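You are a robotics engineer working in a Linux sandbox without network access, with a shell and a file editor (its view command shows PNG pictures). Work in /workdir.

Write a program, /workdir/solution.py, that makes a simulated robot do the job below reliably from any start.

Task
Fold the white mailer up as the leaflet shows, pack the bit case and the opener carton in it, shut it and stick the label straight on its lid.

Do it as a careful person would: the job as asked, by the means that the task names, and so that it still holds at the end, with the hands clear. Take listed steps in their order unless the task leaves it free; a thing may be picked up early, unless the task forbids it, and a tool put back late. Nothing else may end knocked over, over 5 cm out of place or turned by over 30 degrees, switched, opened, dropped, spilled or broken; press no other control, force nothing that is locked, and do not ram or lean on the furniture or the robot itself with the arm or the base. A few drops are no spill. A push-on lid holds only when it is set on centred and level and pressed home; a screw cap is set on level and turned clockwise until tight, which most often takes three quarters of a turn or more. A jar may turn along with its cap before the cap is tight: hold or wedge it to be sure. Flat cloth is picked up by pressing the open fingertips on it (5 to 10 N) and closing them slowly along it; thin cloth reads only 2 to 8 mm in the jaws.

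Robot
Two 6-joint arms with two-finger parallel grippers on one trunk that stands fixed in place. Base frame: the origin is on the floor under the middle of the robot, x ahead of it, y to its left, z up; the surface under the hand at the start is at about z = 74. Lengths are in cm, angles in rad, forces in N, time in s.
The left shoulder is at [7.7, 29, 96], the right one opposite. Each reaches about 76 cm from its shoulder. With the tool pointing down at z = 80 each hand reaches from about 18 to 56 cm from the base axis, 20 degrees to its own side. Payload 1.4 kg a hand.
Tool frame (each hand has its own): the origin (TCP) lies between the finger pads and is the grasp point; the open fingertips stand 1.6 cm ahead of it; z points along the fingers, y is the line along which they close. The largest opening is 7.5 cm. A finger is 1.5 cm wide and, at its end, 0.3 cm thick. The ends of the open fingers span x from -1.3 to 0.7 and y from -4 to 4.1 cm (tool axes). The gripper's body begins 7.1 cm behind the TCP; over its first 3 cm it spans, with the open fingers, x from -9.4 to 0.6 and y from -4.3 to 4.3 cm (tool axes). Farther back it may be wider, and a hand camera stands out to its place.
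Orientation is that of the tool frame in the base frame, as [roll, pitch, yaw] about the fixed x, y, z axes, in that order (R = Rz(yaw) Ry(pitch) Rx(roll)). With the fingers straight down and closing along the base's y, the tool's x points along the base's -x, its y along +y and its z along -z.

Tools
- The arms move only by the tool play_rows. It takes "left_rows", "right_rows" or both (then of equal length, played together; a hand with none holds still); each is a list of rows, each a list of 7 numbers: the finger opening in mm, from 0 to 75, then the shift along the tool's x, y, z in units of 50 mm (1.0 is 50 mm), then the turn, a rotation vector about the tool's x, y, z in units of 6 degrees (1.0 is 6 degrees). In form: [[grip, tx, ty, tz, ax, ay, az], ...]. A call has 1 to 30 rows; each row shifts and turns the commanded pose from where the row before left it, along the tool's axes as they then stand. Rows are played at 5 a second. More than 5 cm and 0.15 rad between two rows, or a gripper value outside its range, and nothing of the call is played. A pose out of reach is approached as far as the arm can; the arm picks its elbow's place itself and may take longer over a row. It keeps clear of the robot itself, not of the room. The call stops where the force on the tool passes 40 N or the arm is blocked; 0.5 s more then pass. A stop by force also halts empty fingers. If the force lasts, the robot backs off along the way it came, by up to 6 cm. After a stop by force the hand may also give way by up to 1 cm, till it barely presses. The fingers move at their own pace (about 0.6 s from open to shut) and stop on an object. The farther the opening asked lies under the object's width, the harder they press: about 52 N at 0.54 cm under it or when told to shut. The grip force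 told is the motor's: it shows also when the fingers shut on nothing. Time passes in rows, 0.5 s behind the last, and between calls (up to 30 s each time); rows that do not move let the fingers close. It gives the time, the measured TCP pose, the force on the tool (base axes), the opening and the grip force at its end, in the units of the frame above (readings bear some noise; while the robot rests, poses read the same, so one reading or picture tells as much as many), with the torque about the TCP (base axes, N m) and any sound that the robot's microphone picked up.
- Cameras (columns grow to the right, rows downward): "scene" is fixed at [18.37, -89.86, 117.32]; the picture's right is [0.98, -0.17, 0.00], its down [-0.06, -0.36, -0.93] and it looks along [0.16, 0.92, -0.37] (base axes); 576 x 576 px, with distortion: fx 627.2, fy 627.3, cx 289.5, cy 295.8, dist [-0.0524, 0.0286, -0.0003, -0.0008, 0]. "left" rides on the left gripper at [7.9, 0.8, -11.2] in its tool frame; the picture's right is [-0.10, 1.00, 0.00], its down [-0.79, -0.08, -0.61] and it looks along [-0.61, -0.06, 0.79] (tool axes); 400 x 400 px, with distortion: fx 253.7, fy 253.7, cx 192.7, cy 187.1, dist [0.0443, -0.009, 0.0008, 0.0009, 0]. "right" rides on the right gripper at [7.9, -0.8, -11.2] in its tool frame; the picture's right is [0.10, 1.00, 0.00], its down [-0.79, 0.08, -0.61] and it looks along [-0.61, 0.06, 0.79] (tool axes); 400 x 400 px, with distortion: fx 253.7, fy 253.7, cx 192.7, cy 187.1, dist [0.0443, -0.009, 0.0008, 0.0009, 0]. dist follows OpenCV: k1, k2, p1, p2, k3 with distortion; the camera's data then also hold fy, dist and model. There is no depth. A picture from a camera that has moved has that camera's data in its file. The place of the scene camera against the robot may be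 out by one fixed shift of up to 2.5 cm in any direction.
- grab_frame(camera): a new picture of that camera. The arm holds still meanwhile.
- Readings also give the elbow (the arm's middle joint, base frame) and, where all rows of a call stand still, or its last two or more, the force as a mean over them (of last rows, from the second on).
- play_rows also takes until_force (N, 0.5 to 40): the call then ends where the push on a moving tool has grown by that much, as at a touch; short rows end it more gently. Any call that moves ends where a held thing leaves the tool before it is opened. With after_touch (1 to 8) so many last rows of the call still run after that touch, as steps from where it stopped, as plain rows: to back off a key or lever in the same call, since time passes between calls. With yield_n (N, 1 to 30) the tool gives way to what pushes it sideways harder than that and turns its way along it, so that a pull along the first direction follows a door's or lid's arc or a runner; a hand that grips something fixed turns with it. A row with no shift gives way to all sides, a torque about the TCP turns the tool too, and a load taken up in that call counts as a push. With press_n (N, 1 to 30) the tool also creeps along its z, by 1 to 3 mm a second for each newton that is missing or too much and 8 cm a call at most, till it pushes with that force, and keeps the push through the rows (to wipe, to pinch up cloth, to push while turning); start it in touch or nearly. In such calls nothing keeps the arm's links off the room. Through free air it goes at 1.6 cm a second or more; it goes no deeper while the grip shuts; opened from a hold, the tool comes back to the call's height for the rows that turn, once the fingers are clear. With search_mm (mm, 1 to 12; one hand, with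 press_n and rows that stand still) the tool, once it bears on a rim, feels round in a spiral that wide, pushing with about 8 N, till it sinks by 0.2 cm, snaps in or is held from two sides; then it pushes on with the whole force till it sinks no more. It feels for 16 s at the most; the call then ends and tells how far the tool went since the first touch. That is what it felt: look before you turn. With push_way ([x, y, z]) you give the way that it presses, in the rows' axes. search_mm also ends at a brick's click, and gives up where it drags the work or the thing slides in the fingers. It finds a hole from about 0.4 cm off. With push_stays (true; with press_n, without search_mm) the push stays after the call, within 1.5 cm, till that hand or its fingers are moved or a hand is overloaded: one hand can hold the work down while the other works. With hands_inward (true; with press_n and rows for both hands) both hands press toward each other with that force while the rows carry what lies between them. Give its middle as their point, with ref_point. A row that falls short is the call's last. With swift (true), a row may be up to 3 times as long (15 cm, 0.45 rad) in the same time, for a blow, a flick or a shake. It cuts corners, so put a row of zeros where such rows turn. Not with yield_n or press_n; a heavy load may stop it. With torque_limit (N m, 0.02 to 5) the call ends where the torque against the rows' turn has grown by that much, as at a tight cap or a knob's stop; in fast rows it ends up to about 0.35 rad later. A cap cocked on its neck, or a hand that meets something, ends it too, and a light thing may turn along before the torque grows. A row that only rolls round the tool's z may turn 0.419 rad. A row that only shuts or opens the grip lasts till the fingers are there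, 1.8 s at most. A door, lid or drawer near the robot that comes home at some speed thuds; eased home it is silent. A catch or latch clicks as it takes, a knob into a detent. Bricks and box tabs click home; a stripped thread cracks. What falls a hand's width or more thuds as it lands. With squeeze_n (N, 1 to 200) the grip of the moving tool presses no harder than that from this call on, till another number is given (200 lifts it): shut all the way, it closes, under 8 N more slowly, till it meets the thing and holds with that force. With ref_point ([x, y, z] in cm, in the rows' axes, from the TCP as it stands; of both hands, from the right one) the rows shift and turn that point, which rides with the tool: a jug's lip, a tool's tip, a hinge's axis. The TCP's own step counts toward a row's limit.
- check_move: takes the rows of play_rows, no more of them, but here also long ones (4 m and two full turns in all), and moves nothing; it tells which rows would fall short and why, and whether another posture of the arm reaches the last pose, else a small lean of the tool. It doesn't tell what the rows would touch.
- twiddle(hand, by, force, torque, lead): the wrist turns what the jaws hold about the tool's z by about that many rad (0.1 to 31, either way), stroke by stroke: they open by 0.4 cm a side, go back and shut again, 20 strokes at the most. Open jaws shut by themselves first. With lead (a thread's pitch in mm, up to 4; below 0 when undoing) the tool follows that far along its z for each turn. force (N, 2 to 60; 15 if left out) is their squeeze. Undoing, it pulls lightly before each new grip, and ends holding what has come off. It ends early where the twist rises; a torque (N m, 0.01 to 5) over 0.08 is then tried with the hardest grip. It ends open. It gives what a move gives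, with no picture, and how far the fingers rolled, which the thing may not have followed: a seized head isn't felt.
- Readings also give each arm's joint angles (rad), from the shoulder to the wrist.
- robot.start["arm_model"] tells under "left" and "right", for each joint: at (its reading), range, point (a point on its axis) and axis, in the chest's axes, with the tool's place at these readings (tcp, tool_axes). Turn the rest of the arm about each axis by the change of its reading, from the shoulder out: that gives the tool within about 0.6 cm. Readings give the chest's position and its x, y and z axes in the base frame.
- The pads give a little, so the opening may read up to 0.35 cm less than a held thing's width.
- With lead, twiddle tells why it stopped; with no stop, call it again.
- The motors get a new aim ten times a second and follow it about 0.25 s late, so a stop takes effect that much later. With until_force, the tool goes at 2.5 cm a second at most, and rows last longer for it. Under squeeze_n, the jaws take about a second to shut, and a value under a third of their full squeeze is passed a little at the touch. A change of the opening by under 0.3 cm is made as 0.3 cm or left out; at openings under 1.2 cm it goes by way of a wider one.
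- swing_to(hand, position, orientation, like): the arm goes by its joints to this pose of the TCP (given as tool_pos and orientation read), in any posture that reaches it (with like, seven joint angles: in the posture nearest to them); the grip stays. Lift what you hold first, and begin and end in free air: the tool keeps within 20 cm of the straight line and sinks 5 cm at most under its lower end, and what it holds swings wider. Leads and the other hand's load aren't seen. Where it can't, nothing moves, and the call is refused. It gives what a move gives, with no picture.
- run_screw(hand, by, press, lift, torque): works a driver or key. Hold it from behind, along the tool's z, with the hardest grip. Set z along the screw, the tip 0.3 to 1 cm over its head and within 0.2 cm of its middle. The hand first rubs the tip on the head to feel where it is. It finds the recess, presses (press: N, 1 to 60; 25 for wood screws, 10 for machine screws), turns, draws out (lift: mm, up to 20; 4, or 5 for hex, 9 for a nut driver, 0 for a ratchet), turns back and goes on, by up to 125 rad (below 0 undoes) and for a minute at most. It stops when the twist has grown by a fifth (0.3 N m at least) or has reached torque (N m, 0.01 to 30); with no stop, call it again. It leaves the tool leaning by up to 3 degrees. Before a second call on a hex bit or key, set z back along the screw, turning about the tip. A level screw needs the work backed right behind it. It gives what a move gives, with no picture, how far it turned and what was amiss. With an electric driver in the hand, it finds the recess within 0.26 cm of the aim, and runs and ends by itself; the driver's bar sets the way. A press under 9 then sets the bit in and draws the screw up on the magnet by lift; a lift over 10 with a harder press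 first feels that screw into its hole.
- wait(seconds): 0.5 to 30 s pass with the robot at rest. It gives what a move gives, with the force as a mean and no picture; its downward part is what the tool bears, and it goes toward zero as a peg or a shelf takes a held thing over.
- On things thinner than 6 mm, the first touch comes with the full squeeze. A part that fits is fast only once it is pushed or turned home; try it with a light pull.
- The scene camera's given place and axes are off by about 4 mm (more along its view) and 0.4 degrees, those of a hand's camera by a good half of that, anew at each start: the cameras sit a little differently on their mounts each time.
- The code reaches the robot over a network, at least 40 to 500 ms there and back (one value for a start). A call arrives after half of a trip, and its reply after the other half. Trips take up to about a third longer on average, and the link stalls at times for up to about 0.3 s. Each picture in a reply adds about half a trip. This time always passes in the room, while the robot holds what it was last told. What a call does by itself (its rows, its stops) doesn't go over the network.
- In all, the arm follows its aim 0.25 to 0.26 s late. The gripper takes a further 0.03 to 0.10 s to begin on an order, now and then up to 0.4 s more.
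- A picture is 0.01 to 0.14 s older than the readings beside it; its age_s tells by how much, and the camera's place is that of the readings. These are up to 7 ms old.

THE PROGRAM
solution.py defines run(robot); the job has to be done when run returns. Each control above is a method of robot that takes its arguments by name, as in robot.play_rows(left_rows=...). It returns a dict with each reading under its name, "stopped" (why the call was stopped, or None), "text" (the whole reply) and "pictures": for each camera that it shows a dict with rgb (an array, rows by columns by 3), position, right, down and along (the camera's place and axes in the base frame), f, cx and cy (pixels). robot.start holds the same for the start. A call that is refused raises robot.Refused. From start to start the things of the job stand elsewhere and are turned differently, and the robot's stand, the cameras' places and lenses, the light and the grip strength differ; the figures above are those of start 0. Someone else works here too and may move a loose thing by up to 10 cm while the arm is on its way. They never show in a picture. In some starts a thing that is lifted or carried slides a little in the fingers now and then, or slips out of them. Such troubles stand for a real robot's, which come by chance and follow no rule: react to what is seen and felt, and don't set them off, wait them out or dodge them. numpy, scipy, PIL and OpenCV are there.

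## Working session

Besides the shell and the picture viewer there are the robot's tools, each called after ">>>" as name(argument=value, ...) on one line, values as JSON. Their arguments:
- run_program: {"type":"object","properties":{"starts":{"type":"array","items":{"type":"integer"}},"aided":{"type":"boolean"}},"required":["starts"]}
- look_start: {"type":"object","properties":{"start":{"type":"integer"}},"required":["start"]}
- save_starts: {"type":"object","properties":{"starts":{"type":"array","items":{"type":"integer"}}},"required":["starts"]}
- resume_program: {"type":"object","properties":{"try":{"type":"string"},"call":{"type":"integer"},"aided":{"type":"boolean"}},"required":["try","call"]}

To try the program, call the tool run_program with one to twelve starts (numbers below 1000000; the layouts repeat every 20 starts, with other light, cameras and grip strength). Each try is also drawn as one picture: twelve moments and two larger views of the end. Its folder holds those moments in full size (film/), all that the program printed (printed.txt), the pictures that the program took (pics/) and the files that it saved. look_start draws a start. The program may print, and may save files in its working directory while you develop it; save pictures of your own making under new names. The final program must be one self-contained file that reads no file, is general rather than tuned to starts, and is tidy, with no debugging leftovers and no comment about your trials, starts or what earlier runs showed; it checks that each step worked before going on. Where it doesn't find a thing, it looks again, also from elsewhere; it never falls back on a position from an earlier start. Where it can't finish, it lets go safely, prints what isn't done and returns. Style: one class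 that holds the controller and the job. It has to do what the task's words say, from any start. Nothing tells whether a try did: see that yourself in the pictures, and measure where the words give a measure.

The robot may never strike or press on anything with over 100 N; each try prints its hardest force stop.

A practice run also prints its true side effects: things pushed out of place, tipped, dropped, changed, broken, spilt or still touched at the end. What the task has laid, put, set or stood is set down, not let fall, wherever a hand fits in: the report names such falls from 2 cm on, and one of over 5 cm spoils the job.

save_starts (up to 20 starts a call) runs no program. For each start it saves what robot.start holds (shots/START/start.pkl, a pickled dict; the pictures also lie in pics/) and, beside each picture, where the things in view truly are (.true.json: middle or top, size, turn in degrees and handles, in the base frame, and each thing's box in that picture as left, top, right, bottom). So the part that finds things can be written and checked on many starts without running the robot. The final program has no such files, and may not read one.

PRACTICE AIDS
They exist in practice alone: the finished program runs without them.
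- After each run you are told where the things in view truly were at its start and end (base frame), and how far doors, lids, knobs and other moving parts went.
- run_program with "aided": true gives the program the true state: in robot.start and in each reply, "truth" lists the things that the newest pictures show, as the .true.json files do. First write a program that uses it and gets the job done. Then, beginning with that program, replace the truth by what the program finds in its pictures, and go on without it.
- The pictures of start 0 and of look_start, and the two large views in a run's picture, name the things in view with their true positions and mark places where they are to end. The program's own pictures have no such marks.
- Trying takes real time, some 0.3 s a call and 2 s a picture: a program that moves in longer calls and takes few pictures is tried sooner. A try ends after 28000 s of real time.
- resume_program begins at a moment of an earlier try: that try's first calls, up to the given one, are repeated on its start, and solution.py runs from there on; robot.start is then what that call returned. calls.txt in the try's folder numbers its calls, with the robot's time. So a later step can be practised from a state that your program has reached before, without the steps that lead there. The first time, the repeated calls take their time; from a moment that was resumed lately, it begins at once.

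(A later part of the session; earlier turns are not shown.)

```bash
cd /workdir && ./build.sh && wc dev/job.py && cat src/1_geometry.py src/2_vision.py
```

```text
 1791 10969 90642 dev/job.py
"""Fold a roll-end mailer, pack it, shut it and label it, with two arms.

Lengths are in cm and angles in degrees; joint angles and rotation vectors are in rad.
A frame is (x, y, yaw) on the table top. The box frame lies under the middle of the mailer's floor,
with X towards the lid and Y to the left.
A way is a fingertip pose: (position, tool axes) or (position, tool axes, force to exert).
"""
import itertools

import cv2
import numpy as np
from scipy.ndimage import map_coordinates
from scipy.optimize import least_squares
from scipy.spatial.transform import Rotation

LEFT, RIGHT = HANDS = ('left', 'right')
SIDE = {LEFT: 1, RIGHT: -1}
OTHER = {LEFT: RIGHT, RIGHT: LEFT}
TABLE = 74.0
ORIGIN = np.zeros(3)
EX, EY, EZ = np.eye(3)


# ---------------------------------------------------------------- rotations and frames

def vec(*values):
    return np.array(values, float)


def sin(angle):
    return np.sin(np.radians(angle))


def cos(angle):
    return np.cos(np.radians(angle))


def rotation(vector):
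    return cv2.Rodrigues(np.array(vector, float))[0]


def rotation_vector(matrix):
    return Rotation.from_matrix(matrix).as_rotvec()


def rot_x(angle):
    return rotation(EX * np.radians(angle))


def rot_y(angle):
    return rotation(EY * np.radians(angle))


def rot_z(angle):
    return rotation(EZ * np.radians(angle))


def wrap(angle, period=360):
    return (angle + period / 2) % period - period / 2


def to_base(frame, points):
    return np.asarray(points, float) @ rot_z(frame[2]).T + (frame[0], frame[1], TABLE)


def to_frame(frame, points):
    return (np.asarray(points, float) - (frame[0], frame[1], TABLE)) @ rot_z(frame[2])


def way_to_base(frame, way):
    turn = rot_z(frame[2])
    return to_base(frame, way[0]), turn @ way[1], turn @ (way[2] if len(way) > 2 else ORIGIN)


def blend(a, b, part):
    """The pose, with its force if it has one, that lies the given part of the way from a to b."""
    axes = a[1] @ rotation(part * rotation_vector(a[1].T @ b[1]))
    return (a[0] + part * (b[0] - a[0]), axes, *(f + part * (g - f) for f, g in zip(a[2:], b[2:])))


def gap(a, b):
    """Distance and turn (rad) between two poses."""
    return np.linalg.norm(b[0] - a[0]), np.linalg.norm(rotation_vector(a[1].T @ b[1]))


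# ---------------------------------------------------------------- the arms

DOWN = np.diag([-1.0, 1.0, -1.0])
TIP = vec(0, 0, 1.6)
WRIST_TO_TCP = vec(4.405, 0, 16.63)
JOINT_RANGE = np.array([[-2.583, 3.019], [-1.536, 2.059], [0.035, 3.054],
                        [-1.536, 1.536], [0.035, 3.107], [-2.059, 2.059]])
JOINT_STIFFNESS = vec(200, 300, 250, 30, 15, 15)    # N m / rad
LINK_MASS = vec(1.4, 1.0, 0.45, 0.4, 0.6)           # kg
JOINT_SAG = vec(0, 0.0007, 0.0006, 0.009, 0.014, 0.002)     # rad / N m, unseen by the motors
# The shift by which an arm makes up for the zero errors of its three wrist joints: fixed part, then per rad.
WRIST_TRIM = np.array([[0.5, 23, -4.6, -0.6], [-0.4, 0.6, -13.2, 4], [0.1, -3.4, 1.1, 0.6]])
# Spread of an arm's errors: joint zeros, camera shift and turn, sag per N m, base shift and turn.
ERROR_SPREAD = np.r_[np.radians([0.5, 0.5, 0.5, 3.5, 2, 2.5]), [0.2] * 3, [0.003] * 3,
                     [0.0005] * 3, [0.004] * 3, [0.35] * 3, [0.006] * 3]


def shoulder(hand):
    return vec(6, 30 * SIDE[hand], 96)


def forward(hand, q):
    """TCP, tool axes, and a point and the direction of each joint's axis."""
    side = SIDE[hand]
    swing = rotation(-side * q[0] * EZ)
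    upper = swing @ rotation(q[1] * EY)
    lower = swing @ rotation((q[1] + q[2] - np.pi / 2) * EY)
    link = swing @ rotation((q[1] + q[2] + q[3] - np.pi) * EY)
    wrist = link @ rotation(side * (q[4] - np.pi / 2) * EX)
    axes = wrist @ rotation(side * q[5] * EZ) @ DOWN
    points = np.cumsum([shoulder(hand), 2 * swing[:, 0], 26.4 * upper[:, 2], lower @ (24.5, 0, 6),
                        -7.4 * link[:, 2], ORIGIN], axis=0)
    directions = np.array([-side * EZ, *[swing[:, 1]] * 3, side * link[:, 0], side * wrist[:, 2]])
    return points[5] + axes @ WRIST_TO_TCP, axes, points, directions


def inverse(hand, tcp, axes):
    """Joint angles for a pose, and how far they stay from the nearest limit (negative: out of reach)."""
    side = SIDE[hand]
    wrist = tcp - axes @ WRIST_TO_TCP - shoulder(hand)
    swing = np.arctan2(wrist[1], wrist[0])
    m = rotation(-swing * EZ) @ axes @ DOWN
    pitch = np.arctan2(m[0, 2], m[2, 2])
    out = np.hypot(wrist[0], wrist[1]) - 2 + 7.4 * np.sin(pitch)
    up = wrist[2] + 7.4 * np.cos(pitch)
    upper, lower = 26.4, np.hypot(24.5, 6)
    stretch = (out ** 2 + up ** 2 - upper ** 2 - lower ** 2) / (2 * upper * lower)
    bend = np.arccos(np.clip(stretch, -1, 1))
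    lift = np.arctan2(out, up) - np.arctan2(lower * np.sin(bend), upper + lower * np.cos(bend))
    elbow = bend - np.arctan2(24.5, 6) + np.pi / 2
    q = vec(-side * swing, lift, elbow, pitch - lift - elbow + np.pi,
            np.pi / 2 - side * np.arcsin(np.clip(m[1, 2], -1, 1)), side * np.arctan2(m[1, 0], m[1, 1]))
    slack = min((q - JOINT_RANGE[:, 0]).min(), (JOINT_RANGE[:, 1] - q).min(), bend - 0.25 - max(stretch - 1, 0))
    return q, slack


def trunk_gap(tcp, axes):
    """How far the hand's camera and wrist stay from the robot's own foot."""
    points = tcp + np.array([(7.9, 0, -11.2), (-4.4, 0, -16.6), (-4.4, 0, -21)]) @ axes.T
    return np.maximum(points[:, 0] - 16, points[:, 2] - 86.5).min() - 3


def gravity_torques(hand, q):
    _, axes, points, directions = forward(hand, q)
    centres = np.vstack([(points[1:4] + points[2:5]) / 2, points[4] + [axes @ (0, 0, 2), axes @ (0.5, 0, 9)]])
    levers = np.cross(centres[None] - points[:, None], -0.0981 * EZ)
    carried = np.arange(1, 6)[None] >= np.arange(6)[:, None]
    return (np.einsum('jlk,jk->jl', levers, directions) * carried) @ LINK_MASS


def true_pose(hand, q, torques, errors):
    """Where the TCP really is at these joint readings."""
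    tcp, axes, points, _ = forward(hand, q + errors[:6] + (JOINT_SAG + errors[12:18]) * torques)
    trim = WRIST_TRIM @ np.r_[1, errors[3:6]] * (1, SIDE[hand], 1)
    stretch = (points[3] - points[1]) / 51.7
    tcp = tcp - stretch * 0.027 * trim[0] ** 2 / max(1 - stretch @ stretch, 0.05)    # the trim fails at full reach
    pivot, lean = vec(35, 0, TABLE), rotation(errors[21:24] + (0.0065 * SIDE[hand], -0.017, 0))
    return lean @ (tcp - pivot) + pivot + trim + errors[18:21], lean @ axes


# ---------------------------------------------------------------- the mailer

CARD = 0.26
FLOOR_X, WALL, LID = 5.4, 6.32, 10.43
LID_TOP = WALL + CARD / 2
SIZES = {'bit case': vec(10, 4.8, 1.9), 'opener carton': vec(12.8, 4.2, 1.8), 'label': vec(8, 5.8, 0)}
LABEL_HEIGHT = 7.5
LABEL_PLACE = vec(0, -1.75, LID_TOP)


def mailer_panels():
    """For each panel of the flat blank: its parent, a point and the direction of its crease, its outline."""
    def whole(half):
        return np.array(half + [(x, -y) for x, y in half[::-1]])

    panels = {
        'floor': (None, None, None, whole([(-5.4, 9.33), (5.4, 9.33)])),
        'front': ('floor', vec(-5.4, 0, 0), EY, whole([(-11.6, 9), (-5.4, 9)])),
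        'back': ('floor', vec(5.4, 0, 0), -EY, whole([(5.4, 9), (11.72, 9)])),
        'lid': ('back', vec(11.72, 0, 0), -EY, whole([(11.72, 8.15), (22.15, 8.15)])),
        'tuck': ('lid', vec(22.15, 0, 0), -EY,
                 whole([(22.15, 7.75), (25.6, 7.75), (26.7, 7.45), (27.55, 6.6), (27.85, 5.5)]))}
    flaps = {
        'front ear': ('front', [(-11.45, 9), (-11.35, 11.3), (-9.95, 13.75), (-6.1, 13.75), (-5.75, 13.4),
                                (-5.75, 9)]),
        'back ear': ('back', [(5.75, 9), (5.75, 13.4), (6.1, 13.75), (9.95, 13.75), (11.4, 11.4), (11.55, 9)]),
        'wing': ('lid', [(12.05, 8.15), (12.05, 9), (12.35, 9.9), (13.1, 11), (14.4, 12.2), (16.5, 13.5),
                         (19.6, 13.5), (21.55, 8.15)]),
        'outer': ('floor', [(-5.55, 9.33), (-5.55, 15.65), (5.55, 15.65), (5.55, 9.33)]),
        'top': ('{} outer', [(-5.2, 15.65), (-5.2, 16.32), (5.2, 16.32), (5.2, 15.65)]),
        'inner': ('{} top', [(-5.2, 16.32), (-4.85, 22.25), (4.85, 22.25), (5.2, 16.32)])}
    for hand, side in SIDE.items():
        for name, (parent, outline) in flaps.items():
            panels[f'{hand} {name}'] = (parent.format(hand), vec(0, side * outline[0][1], 0), side * EX,
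                                        np.array(outline)[::side] * (1, side))
    return panels


PANELS = mailer_panels()


def panel_poses(folds):
    """For each panel, the turn and shift that take it from the flat blank to the given folds."""
    poses = {'floor': (np.eye(3), ORIGIN)}
    for name, (parent, point, direction, _) in PANELS.items():
        if parent:
            turn, shift = poses[parent]
            fold, crease = rotation(direction * np.radians(folds.get(name, 0))), point + EZ * CARD / 2
            poses[name] = turn @ fold, turn @ (crease - fold @ crease) + shift
    return poses


def placed_height(folds, name):
    """How high the highest corner of a panel stands."""
    turn, shift = panel_poses(folds)[name]
    return (PANELS[name][3] @ turn[2, :2] + shift[2]).max()


# ---------------------------------------------------------------- ways round the mailer

def tool(yaw=0, pitch=0, roll=0):
    """Fingers down, then rolled towards +y, pitched towards +x and turned about the vertical."""
    return rot_z(yaw) @ rot_y(-pitch) @ rot_x(roll) @ DOWN


def sided(hand, point, yaw=0, pitch=0, roll=0):
    """A way that is given for the left hand, mirrored if it is for the right."""
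    side = SIDE[hand]
    return vec(*point) * (1, side, 1), tool(side * yaw, pitch, side * roll)


def shifted(way, x=0, y=0, z=0):
    return (way[0] + vec(x, y, z), *way[1:])


def pushing(way, force):
    return way[0], way[1], -force * EZ


def by_finger(way, finger, grip):
    """The way that puts the inner face of one finger (+1 or -1 along the tool's y) at this way's point."""
    return (way[0] - way[1][:, 1] * finger * grip / 20, *way[1:])


def slope(angle):
    """Direction that rises from +X by this angle; slope(angle + 90) is a panel's inside."""
    return vec(cos(angle), 0, sin(angle))


def lid_crease(back):
    return vec(FLOOR_X, 0, CARD / 2) + WALL * slope(back)


def lid_lift(angle, grip=75, by_wing=False):
    """The left hand's lower finger under the lid or its wing; the lid rises in line with the back wall."""
    radius, y, pitch, tilt = (np.interp(angle, [0, 15, 30, 45, 60, 75], values) for values in (
        [11.6, 11.5, 11.5, 11.8, 12.3, 12.5], [7, 7, 7, 6.8, 6.6, 6.5],
        [112, 105, 92, 78, 60, 45], [-22, -18, -14, -10, -4, 0]))
    if by_wing:
        radius, y, tilt = 11.6, 10.3, -22
    point = vec(FLOOR_X, y, CARD / 2) + radius * slope(angle)
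    return by_finger((point, rot_y(90 - angle) @ tool(-90, pitch) @ rot_x(tilt)), 1, grip)


def lid_pinch(back, lid, force=0):
    """The left hand's pinch on the lid; both angles are taken from the table."""
    return pushing((lid_crease(back) + 6.2 * slope(lid) + 6.5 * EY, rot_y(90 - lid) @ tool(-90, 45)), force)


def back_push(angle, force=0, off=0.5):
    """The right fingertips on the outside of the back wall."""
    point = vec(FLOOR_X, -2.5, CARD / 2) + 5.2 * slope(angle) - off * slope(angle + 90)
    return point, tool(90, 22, 12) if off < 2 else tool(80, 30, 10), force * vec(-0.25, 0, -0.97)


def front_push(angle, force=0, radius=5.0):
    """The right fingertips on the outside of the front wall."""
    point = vec(-FLOOR_X, -5.5, CARD / 2) + radius * slope(180 - angle) + 0.5 * slope(270 - angle)
    axes = tool(90, np.interp(angle, [25, 110], [25, 32]), np.interp(angle, [25, 80, 150], [-36, -20, -10]))
    return point, axes, force * vec(0.28, 0, -0.96)


def front_pinch(angle, force=0, radius=3.2, pitch=35, y=-4.5):
    """The right hand's pinch on the front wall."""
    point = vec(-FLOOR_X, y, CARD / 2) + radius * slope(180 - angle)
    return pushing((point, rot_y(angle - 90) @ tool(90, pitch)), force)


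def side_pinch(hand, z=3.0, force=0, y=9.0, roll=0):
    """A pinch from above on the hand's own double side wall."""
    return pushing((vec(-1, SIDE[hand] * y, z), rot_x(SIDE[hand] * roll) @ tool(0, 33)), force)


def ear_point(hand, wall, angle, upright):
    """A point just outside the end of an ear of the 'front' or 'back' wall."""
    ear = f'{hand} {wall} ear'
    turn, shift = panel_poses({wall: upright, ear: angle})[ear]
    return turn @ (7.4 if wall == 'back' else -7.4, SIDE[hand] * 12.6, -0.6) + shift


def flap_push(hand, y, z, pitch, roll, grip=0, x=-1.5):
    """The finger nearer to the box under or against the long side flap."""
    return by_finger(sided(hand, (x, y + 0.3, z), 0, pitch, roll), -SIDE[hand], grip)


def astride(hand, inner, outer):
    """The way and the grip that put the fingertips at these (y, z) on both sides of a side wall."""
    span, middle = np.subtract(outer, inner), np.add(inner, outer) / 2
    roll = np.degrees(np.arctan2(span[1], span[0]))
    return side_pinch(hand, middle[1], y=middle[0], roll=roll), 10 * np.hypot(*span)


def tuck_pinch(back, lid, tuck, radius=2.2, y=-3.5):
    """The right hand's pinch on the tuck flap."""
    point = lid_crease(back) + LID * slope(lid) + radius * slope(lid + tuck) + y * EY
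    return point, rot_y(90 - lid - tuck) @ tool(90, 46)


def wing_pinch(hand, back, lid, wing, depth=1.8, aside=0, along=5.3):
    """A pinch on the hand's own lid wing."""
    side = SIDE[hand]
    point = lid_crease(back) + along * slope(lid) + depth * sin(wing) * slope(lid + 90)
    point[1] = side * (8.15 + aside + depth * cos(wing))
    return point, rot_y(-lid) @ rot_x(side * (wing - 90)) @ tool(0, -3)


def wing_clamp(hand, back, lid, y, over, grip=None):
    """The way and the grip with one finger behind the lid and one on its wing, `over` above the lid."""
    side, skew = SIDE[hand], np.interp(lid, [80, 115], [12, 0])
    if grip is None:
        grip = 10 * ((8.15 - y) * sin(skew) + (over + 0.2) * cos(skew))
    finger = lid_crease(back) + 4.8 * slope(lid) + over * slope(lid + 90) + side * y * EY
    across = cos(skew) * slope(lid + 90) - side * sin(skew) * EY
    return (finger - grip / 20 * across, rot_y(90 - lid) @ rot_z(side * skew) @ tool(-90 * side, 73)), grip


def lid_push(back, lid, force=0, off=0.6):
    """The left fingertips on the outside of the lid."""
    point = lid_crease(back) + 8 * slope(lid) - off * slope(lid + 90) + 1.2 * EY
    return pushing((point, tool(-90, 45)), force)


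def tuck_push(back, lid, tuck, radius=3.8):
    """The right fingertips on the outside of the tuck flap."""
    angle = lid + tuck
    off = np.interp(angle, [180, 250], [0.6, 0.45])
    point = lid_crease(back) + LID * slope(lid) + radius * slope(angle) - off * slope(angle + 90) - 1.2 * EY
    return point, rot_y(-np.interp(angle, [190, 240], [0, 15])) @ tool(90, 45)


def lid_touch(hand, x, y=0, z=0, force=0):
    """The fingertips on the shut lid, this far from the middle of the label's place."""
< truncated lines 360-488 >
...ures
# A state gives the box frame ('x', 'y', 'yaw') and the angle of each panel that is folded.

def borders(outline):
    """Start, direction, length and outward normal of each side of a clockwise outline."""
    sides = np.roll(outline, -1, 0) - outline
    lengths = np.linalg.norm(sides, axis=1)
    directions = sides / lengths[:, None]
    return outline, directions, lengths, directions[:, ::-1] * (-1, 1)


def inside(outline, points):
    starts, _, _, normals = borders(outline)
    return (points @ normals.T <= (starts * normals).sum(1)).all(1)


def rim_samples():
    """Points along the panels' borders in the flat blank: place, outward normal, panel, cut edge or crease."""
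    rows = []
    for index, (*_, outline) in enumerate(PANELS.values()):
        for start, direction, length, normal in zip(*borders(outline)):
            count = int(length / 0.55) if length > 1 else 0
            rows += [(*(start + direction * length * (i + 0.5) / count), *normal, index) for i in range(count)]
    rows = np.array([row for row in rows if row[0] > -11.5 or abs(row[1]) > 1.4])
    beyond = rows[:, :2] + 0.1 * rows[:, 2:4]
    cut = ~np.any([inside(outline, beyond) for *_, outline in PANELS.values()], axis=0)
    return (np.c_[rows[:, :2], np.full(len(rows), CARD / 2)], np.c_[rows[:, 2:4], np.zeros(len(rows))],
            rows[:, 4].astype(int), cut)


RIM_POINTS, RIM_NORMALS, RIM_PANEL, RIM_CUT = rim_samples()


def frame_of(state):
    return vec(state['x'], state['y'], state['yaw'])


def placed_panels(state):
    """Turns and shifts from the flat blank to the base frame, in the order of PANELS."""
    turn, poses = rot_z(state['yaw']), panel_poses(state).values()
    return np.array([turn @ pose[0] for pose in poses]), to_base(frame_of(state), [pose[1] for pose in poses])


def first_card(placed, eye, points):
    """How far along the line from the eye to each point the first panel is met (1 at the point)."""
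    nearest = np.full(len(points), np.inf)
    for (*_, outline), turn, shift in zip(PANELS.values(), *placed):
        start, rays = (eye - shift) @ turn, (points - eye) @ turn
        part = (CARD / 2 - start[2]) / np.where(np.abs(rays[:, 2]) < 1e-9, 1e-9, rays[:, 2])
        met = (part > 0) & inside(outline, start[:2] + part[:, None] * rays[:, :2])
        nearest = np.where(met, np.minimum(nearest, part), nearest)
    return nearest


def visible_rim(state, shot):
    """The rim samples where the shot should show card ending: points, outward normals and panels."""
    placed = turns, shifts = placed_panels(state)
    turn = turns[RIM_PANEL]
    middles = np.einsum('nij,nj->ni', turn, RIM_POINTS) + shifts[RIM_PANEL]
    normals = np.einsum('nij,nj->ni', turn, RIM_NORMALS)
    sights = shot['eye'] - middles
    distances = np.linalg.norm(sights, axis=1)
    sights /= distances[:, None]
    facing = (turn[:, :, 2] * sights).sum(1)
    points = middles + turn[:, :, 2] * np.sign(facing)[:, None] * CARD / 2
    across = normals - sights * (normals * sights).sum(1)[:, None]
    across /= np.linalg.norm(across, axis=1)[:, None]
    unhidden = first_card(placed, shot['eye'], points - 0.1 * across) > 1 - 0.15 / distances
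    outermost = np.isinf(first_card(placed, shot['eye'], points + 0.4 * across))
    edge_shows = RIM_CUT & ((normals * sights).sum(1) * CARD * shot['f'] / distances > 0.8)
    keep = unhidden & (outermost | edge_shows) & (np.abs(facing) > 0.12)
    return points[keep], normals[keep], np.cross(turn[:, :, 2], normals)[keep], RIM_PANEL[keep]


def image_normals(shot, points, normals, tangents):
    """Pixels of the points, and the unit vectors that lead straight out over the edge in the picture."""
    pixels = project(shot, points)
    along = project(shot, points + 0.05 * tangents) - pixels
    out = along[:, ::-1] * (1, -1) / np.maximum(np.linalg.norm(along, axis=1), 1e-9)[:, None]
    return pixels, out * np.sign(((project(shot, points + 0.05 * normals) - pixels) * out).sum(1))[:, None]


def find_edges(shot, pixels, out, reach):
    """How far out from each pixel card ends, within reach; NaN where no such edge is seen."""
    offsets = np.arange(-reach - 2, reach + 2.1, 0.25)
    along = out[:, ::-1] * (1, -1)
    lines = pixels[:, None, None] + offsets[:, None, None] * out[:, None, None] \
        + vec(-1, 0, 1)[:, None] * along[:, None, None]
    hue, light = sample(shot['hue'], lines).mean(2), sample(shot['light'], lines).mean(2)
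    drop = hue[:, 4:-12] - hue[:, 12:-4] + 0.5 * np.abs(light[:, 4:-12] - light[:, 12:-4])
    card = (hue[:, :-16] > 0.15) & (light[:, :-16] > -0.7)
    ends = (hue[:, :-16] - np.minimum(hue[:, 12:-4], hue[:, 16:]) > 0.1) & (light[:, 16:] > -1.2)
    peaks = (drop >= np.roll(drop, 1, 1)) & (drop > np.roll(drop, -1, 1)) & (drop > 0.1)
    peaks[:, [0, -1]] = False
    merit = np.where(card & ends & peaks, np.minimum(drop, 0.3) * (1 - 0.5 * np.abs(offsets[8:-8]) / reach), 0)
    return np.where(merit.max(1) > 0, offsets[8:-8][merit.argmax(1)], np.nan)


def levers(state, names, points, panels):
    """How each point moves per unit of each named value of the state."""
    turns, shifts = placed_panels(state)
    order = list(PANELS)
    moves = []
    for name in names:
        if name in ('x', 'y'):
            moves.append(np.tile(EX if name == 'x' else EY, (len(points), 1)))
        elif name == 'yaw':
            moves.append(np.radians(np.cross(EZ, points - to_base(frame_of(state), ORIGIN))))
        else:
            index, (_, point, direction, _) = order.index(name), PANELS[name]
            carried = np.isin(panels, [order.index(panel) for panel in borne_by(name)])
            crease = turns[index] @ point + shifts[index]
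            moves.append(np.radians(np.cross(turns[index] @ direction, points - crease)) * carried[:, None])
    return np.reshape(moves, (len(names), len(points), 3))


def borne_by(name):
    return [name] + [panel for child in PANELS if PANELS[child][0] == name for panel in borne_by(child)]


def fit_edges(shots, state, prior, spreads, camera_spread, reaches):
    """Adjust the values named in spreads, and the shots' cameras, till the mailer's rim lies on the edges seen.

    Returns the state, its covariance (the named values, then shift and turn of each camera)
    and, for each sample that found an edge, how many pixels it is left off by.
    """
    state, names = dict(state), list(spreads)
    sigma = np.r_[[spreads[name] for name in names], np.tile(np.repeat(camera_spread, 3), len(shots))]
    moved = np.r_[[state[name] - prior[name] for name in names], np.zeros(6 * len(shots))]
    for reach in reaches:
        slopes, misses = [], []
        for number, shot in enumerate(shots):
            points, normals, tangents, panels = visible_rim(state, shot)
            pixels, out = image_normals(shot, points, normals, tangents)
            miss = find_edges(shot, pixels, out, reach)
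            found = np.isfinite(miss)
            points, pixels, out = points[found], pixels[found], out[found]
            gradient = np.stack([((project(shot, points + 0.01 * axis) - pixels) * out).sum(1) / 0.01
                                 for axis in np.eye(3)], 1)
            block, first = np.zeros((len(points), len(sigma))), len(names) + 6 * number
            block[:, :len(names)] = (levers(state, names, points, panels[found]) * gradient).sum(2).T
            block[:, first:first + 6] = np.c_[-gradient, np.cross(gradient, points - shot['eye'])]
            slopes.append(block)
            misses.append(miss[found])
        slopes, misses, step = np.vstack(slopes), np.concatenate(misses), np.zeros(len(sigma))
        for _ in range(5):
            weights = 1 / (1 + ((misses - slopes @ step) / max(0.6, reach / 4)) ** 2)
            normal = slopes.T @ (slopes * weights[:, None]) + np.diag(sigma ** -2)
            step = np.linalg.solve(normal, slopes.T @ (weights * misses) - moved / sigma ** 2)
        moved += step
        for name, change in zip(names, step):
            state[name] += change
        for shot, change in zip(shots, step[len(names):].reshape(-1, 6)):
            shot['eye'], shot['axes'] = shot['eye'] + change[:3], rotation(change[3:]) @ shot['axes']
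    return state, np.linalg.inv(normal), misses - slopes @ step


def flat_state(frame):
    return dict(dict.fromkeys(PANELS, 0.0), x=frame[0], y=frame[1], yaw=frame[2])


def mailer_corners(state):
    turns, shifts = placed_panels(state)
    return [outline @ turn[:, :2].T + shift for (*_, outline), turn, shift in zip(PANELS.values(), turns, shifts)]


def table_votes(shot):
    """A small picture that is +1 where card hides the table and -1 where wood is seen."""
    rows, columns = np.indices(shot['hue'].shape)
    rays = np.stack([columns - shot['cx'], rows - shot['cy'], np.full(rows.shape, shot['f'])], -1) @ shot['axes'].T
    ground = shot['eye'] + rays * (TABLE - shot['eye'][2]) / np.minimum(rays[..., 2:], -1e-3)
    card = (np.abs(ground[..., :2] - (39, 0)) < (18, 50)).all(2) & (shot['hue'] > 0.15) & (shot['light'] > -0.7)
    wood = (np.abs(shot['hue'] + 0.06) < 0.16) & (shot['light'] > -1)
    return cv2.resize(card.astype(np.float32) - wood, None, fx=0.25, fy=0.25, interpolation=cv2.INTER_AREA)


def match_outline(shots, prior, spreads, doubts):
    """The state in which the mailer covers most card and least wood, and how much of what it covers is wood."""
    corners = np.vstack(mailer_corners(prior))
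    views = [(shot, table_votes(shot)) for shot in shots if ((corners - shot['eye']) @ shot['axes'][:, 2]).min() > 5]
    cuts = np.cumsum([len(outline) for *_, outline in PANELS.values()])[:-1]

    def covered(state):
        points, found = np.vstack(mailer_corners(state)), []
        for shot, votes in views:
            mask = np.zeros(votes.shape, np.uint8)
            for outline in np.split((4 * project(shot, points) - 6).astype(np.int32), cuts):
                cv2.fillConvexPoly(mask, outline, 1, shift=4)
            found.append(votes[mask > 0])
        return np.concatenate(found)

    def merit(state):
        return covered(state).sum() - 8 * sum(np.log1p(((state[name] - prior[name]) / spread) ** 2)
                                              for name, spread in spreads.items())

    def best_of(state, choices):
        others = [dict(state, **dict(zip(choices, values))) for values in itertools.product(*choices.values())]
        return max([state] + others, key=merit)

    shifts = np.arange(-9, 10, 3)
    best = best_of(prior, {'x': prior['x'] + shifts, 'y': prior['y'] + shifts, 'yaw': prior['yaw'] + vec(-15, 0, 15)})
    for scale in (2, 1, 1, 0.5, 0.5, 0.25, 0.25):
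        if scale >= 1:
            best = best_of(best, doubts)
        for name, spread in spreads.items():
            best = best_of(best, {name: best[name] + scale * spread * vec(-2, -1, 1, 2)})
    return best, (covered(best) < 0).mean()


def fit_mailer(shots, prior, doubts):
    """The state that the shots show, or None if they are unclear. Doubts lists far angles that folds may have."""
    def loose(name):
        side = LEFT if name == 'front' else name.split()[0]
        locked = prior.get(f'{side} inner', 0) > 90 and 'wing' not in name
        return name in doubts or (prior[name] and not locked)

    spreads = {'x': 1, 'y': 1, 'yaw': 2.5, **{name: 6 for name in PANELS if loose(name)}}
    rough, wood = match_outline(shots, prior, spreads, doubts)
    prior = {name: rough[name] if name in ('x', 'y', 'yaw') or abs(rough[name] - value) > 15 else value
             for name, value in prior.items()}
    state, _, misses = fit_edges(shots, rough, prior, spreads, (0.15, 0.005), (8, 5, 3, 2))
    return state if wood < 0.2 and (np.abs(misses) < 0.7).sum() > max(40, 0.55 * len(misses)) else None


def locate_camera(shot, guess):
    """The camera's place and axes in the flat blank's frame, and their covariance; None if the fit is poor."""
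    frame, _ = match_blank([shot], guess, 12, 12)
    shot = dict(shot, eye=to_frame(frame, shot['eye']) + TABLE * EZ, axes=rot_z(-frame[2]) @ shot['axes'])
    state = flat_state(ORIGIN)
    _, covariance, misses = fit_edges([shot], state, state, {}, (3, 0.15), (12, 8, 5, 3, 2, 2))
    if (np.abs(misses) < 0.7).sum() < max(40, 0.7 * len(misses)):
        return None
    return shot['eye'] - TABLE * EZ, shot['axes'], covariance


# ---------------------------------------------------------------- calibration

SCENE_SPREAD = np.r_[[1.5] * 3, [0.01] * 3]
POSE_SCATTER = np.diag(np.r_[[0.07] * 3, [0.003] * 3] ** 2)


def camera_pose(mount, errors):
    """Place and axes of a camera, from its mount as read with a picture and the errors of what carries it."""
    if mount['camera'] == 'scene':
        return mount['eye'] + errors[:3], rotation(errors[3:]) @ mount['axes']
    tcp, axes = true_pose(mount['camera'], mount['joints'], mount['torques'], errors)
    return tcp + axes @ (mount['eye'] + errors[6:9]), axes @ rotation(errors[9:12]) @ mount['axes']


def calibrate(sightings, errors, frames):
    """The errors of the arms and cameras, and the blank's frames, that best explain the sightings.

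    A sighting is (mount, index of the frame, result of locate_camera). Also returns each one's misfit.
    """
    spreads = {LEFT: ERROR_SPREAD, RIGHT: ERROR_SPREAD, 'scene': SCENE_SPREAD}
    sigma = np.concatenate(list(spreads.values()))
    cuts = np.cumsum([len(spread) for spread in spreads.values()])
    whiteners = [np.linalg.inv(np.linalg.cholesky(seen[2] + POSE_SCATTER)) for *_, seen in sightings]

    def unpack(x):
        return dict(zip(spreads, np.split(x[:cuts[-1]] * sigma, cuts))), x[cuts[-1]:].reshape(-1, 3)

    def misfits(x):
        errors, frames = unpack(x)
        rows = []
        for (mount, index, seen), whitener in zip(sightings, whiteners):
            eye, axes = camera_pose(mount, errors[mount['camera']])
            turn = rotation_vector(rot_z(-frames[index][2]) @ axes @ seen[1].T)
            rows.append(whitener @ np.r_[to_frame(frames[index], eye) - seen[0], turn])
        return np.array(rows)

    x = np.r_[np.concatenate([errors[camera] for camera in spreads]) / sigma, np.ravel(frames)]
    pull = np.diag(np.r_[np.ones(cuts[-1]), np.full(3 * len(frames), 1e-3)])
    centre = np.r_[np.zeros(cuts[-1]), np.ravel(frames)]
    for _ in range(3):
        start, base = x, misfits(x)
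        slopes = np.stack([(misfits(x + 1e-3 * unit) - base) / 1e-3 for unit in np.eye(len(x))], -1)
        weights = np.ones(len(base))
        for _ in range(10):
            weighted = (slopes * weights[:, None, None]).reshape(-1, len(x)).T
            x = start - np.linalg.solve(weighted @ slopes.reshape(-1, len(x)) + pull,
                                        weighted @ base.ravel() + pull @ (start - centre))
            misfit = np.linalg.norm(base + slopes @ (x - start), axis=1)
            weights = 1 / (1 + (misfit / 5) ** 2) ** 2
    return *unpack(x), misfit
```

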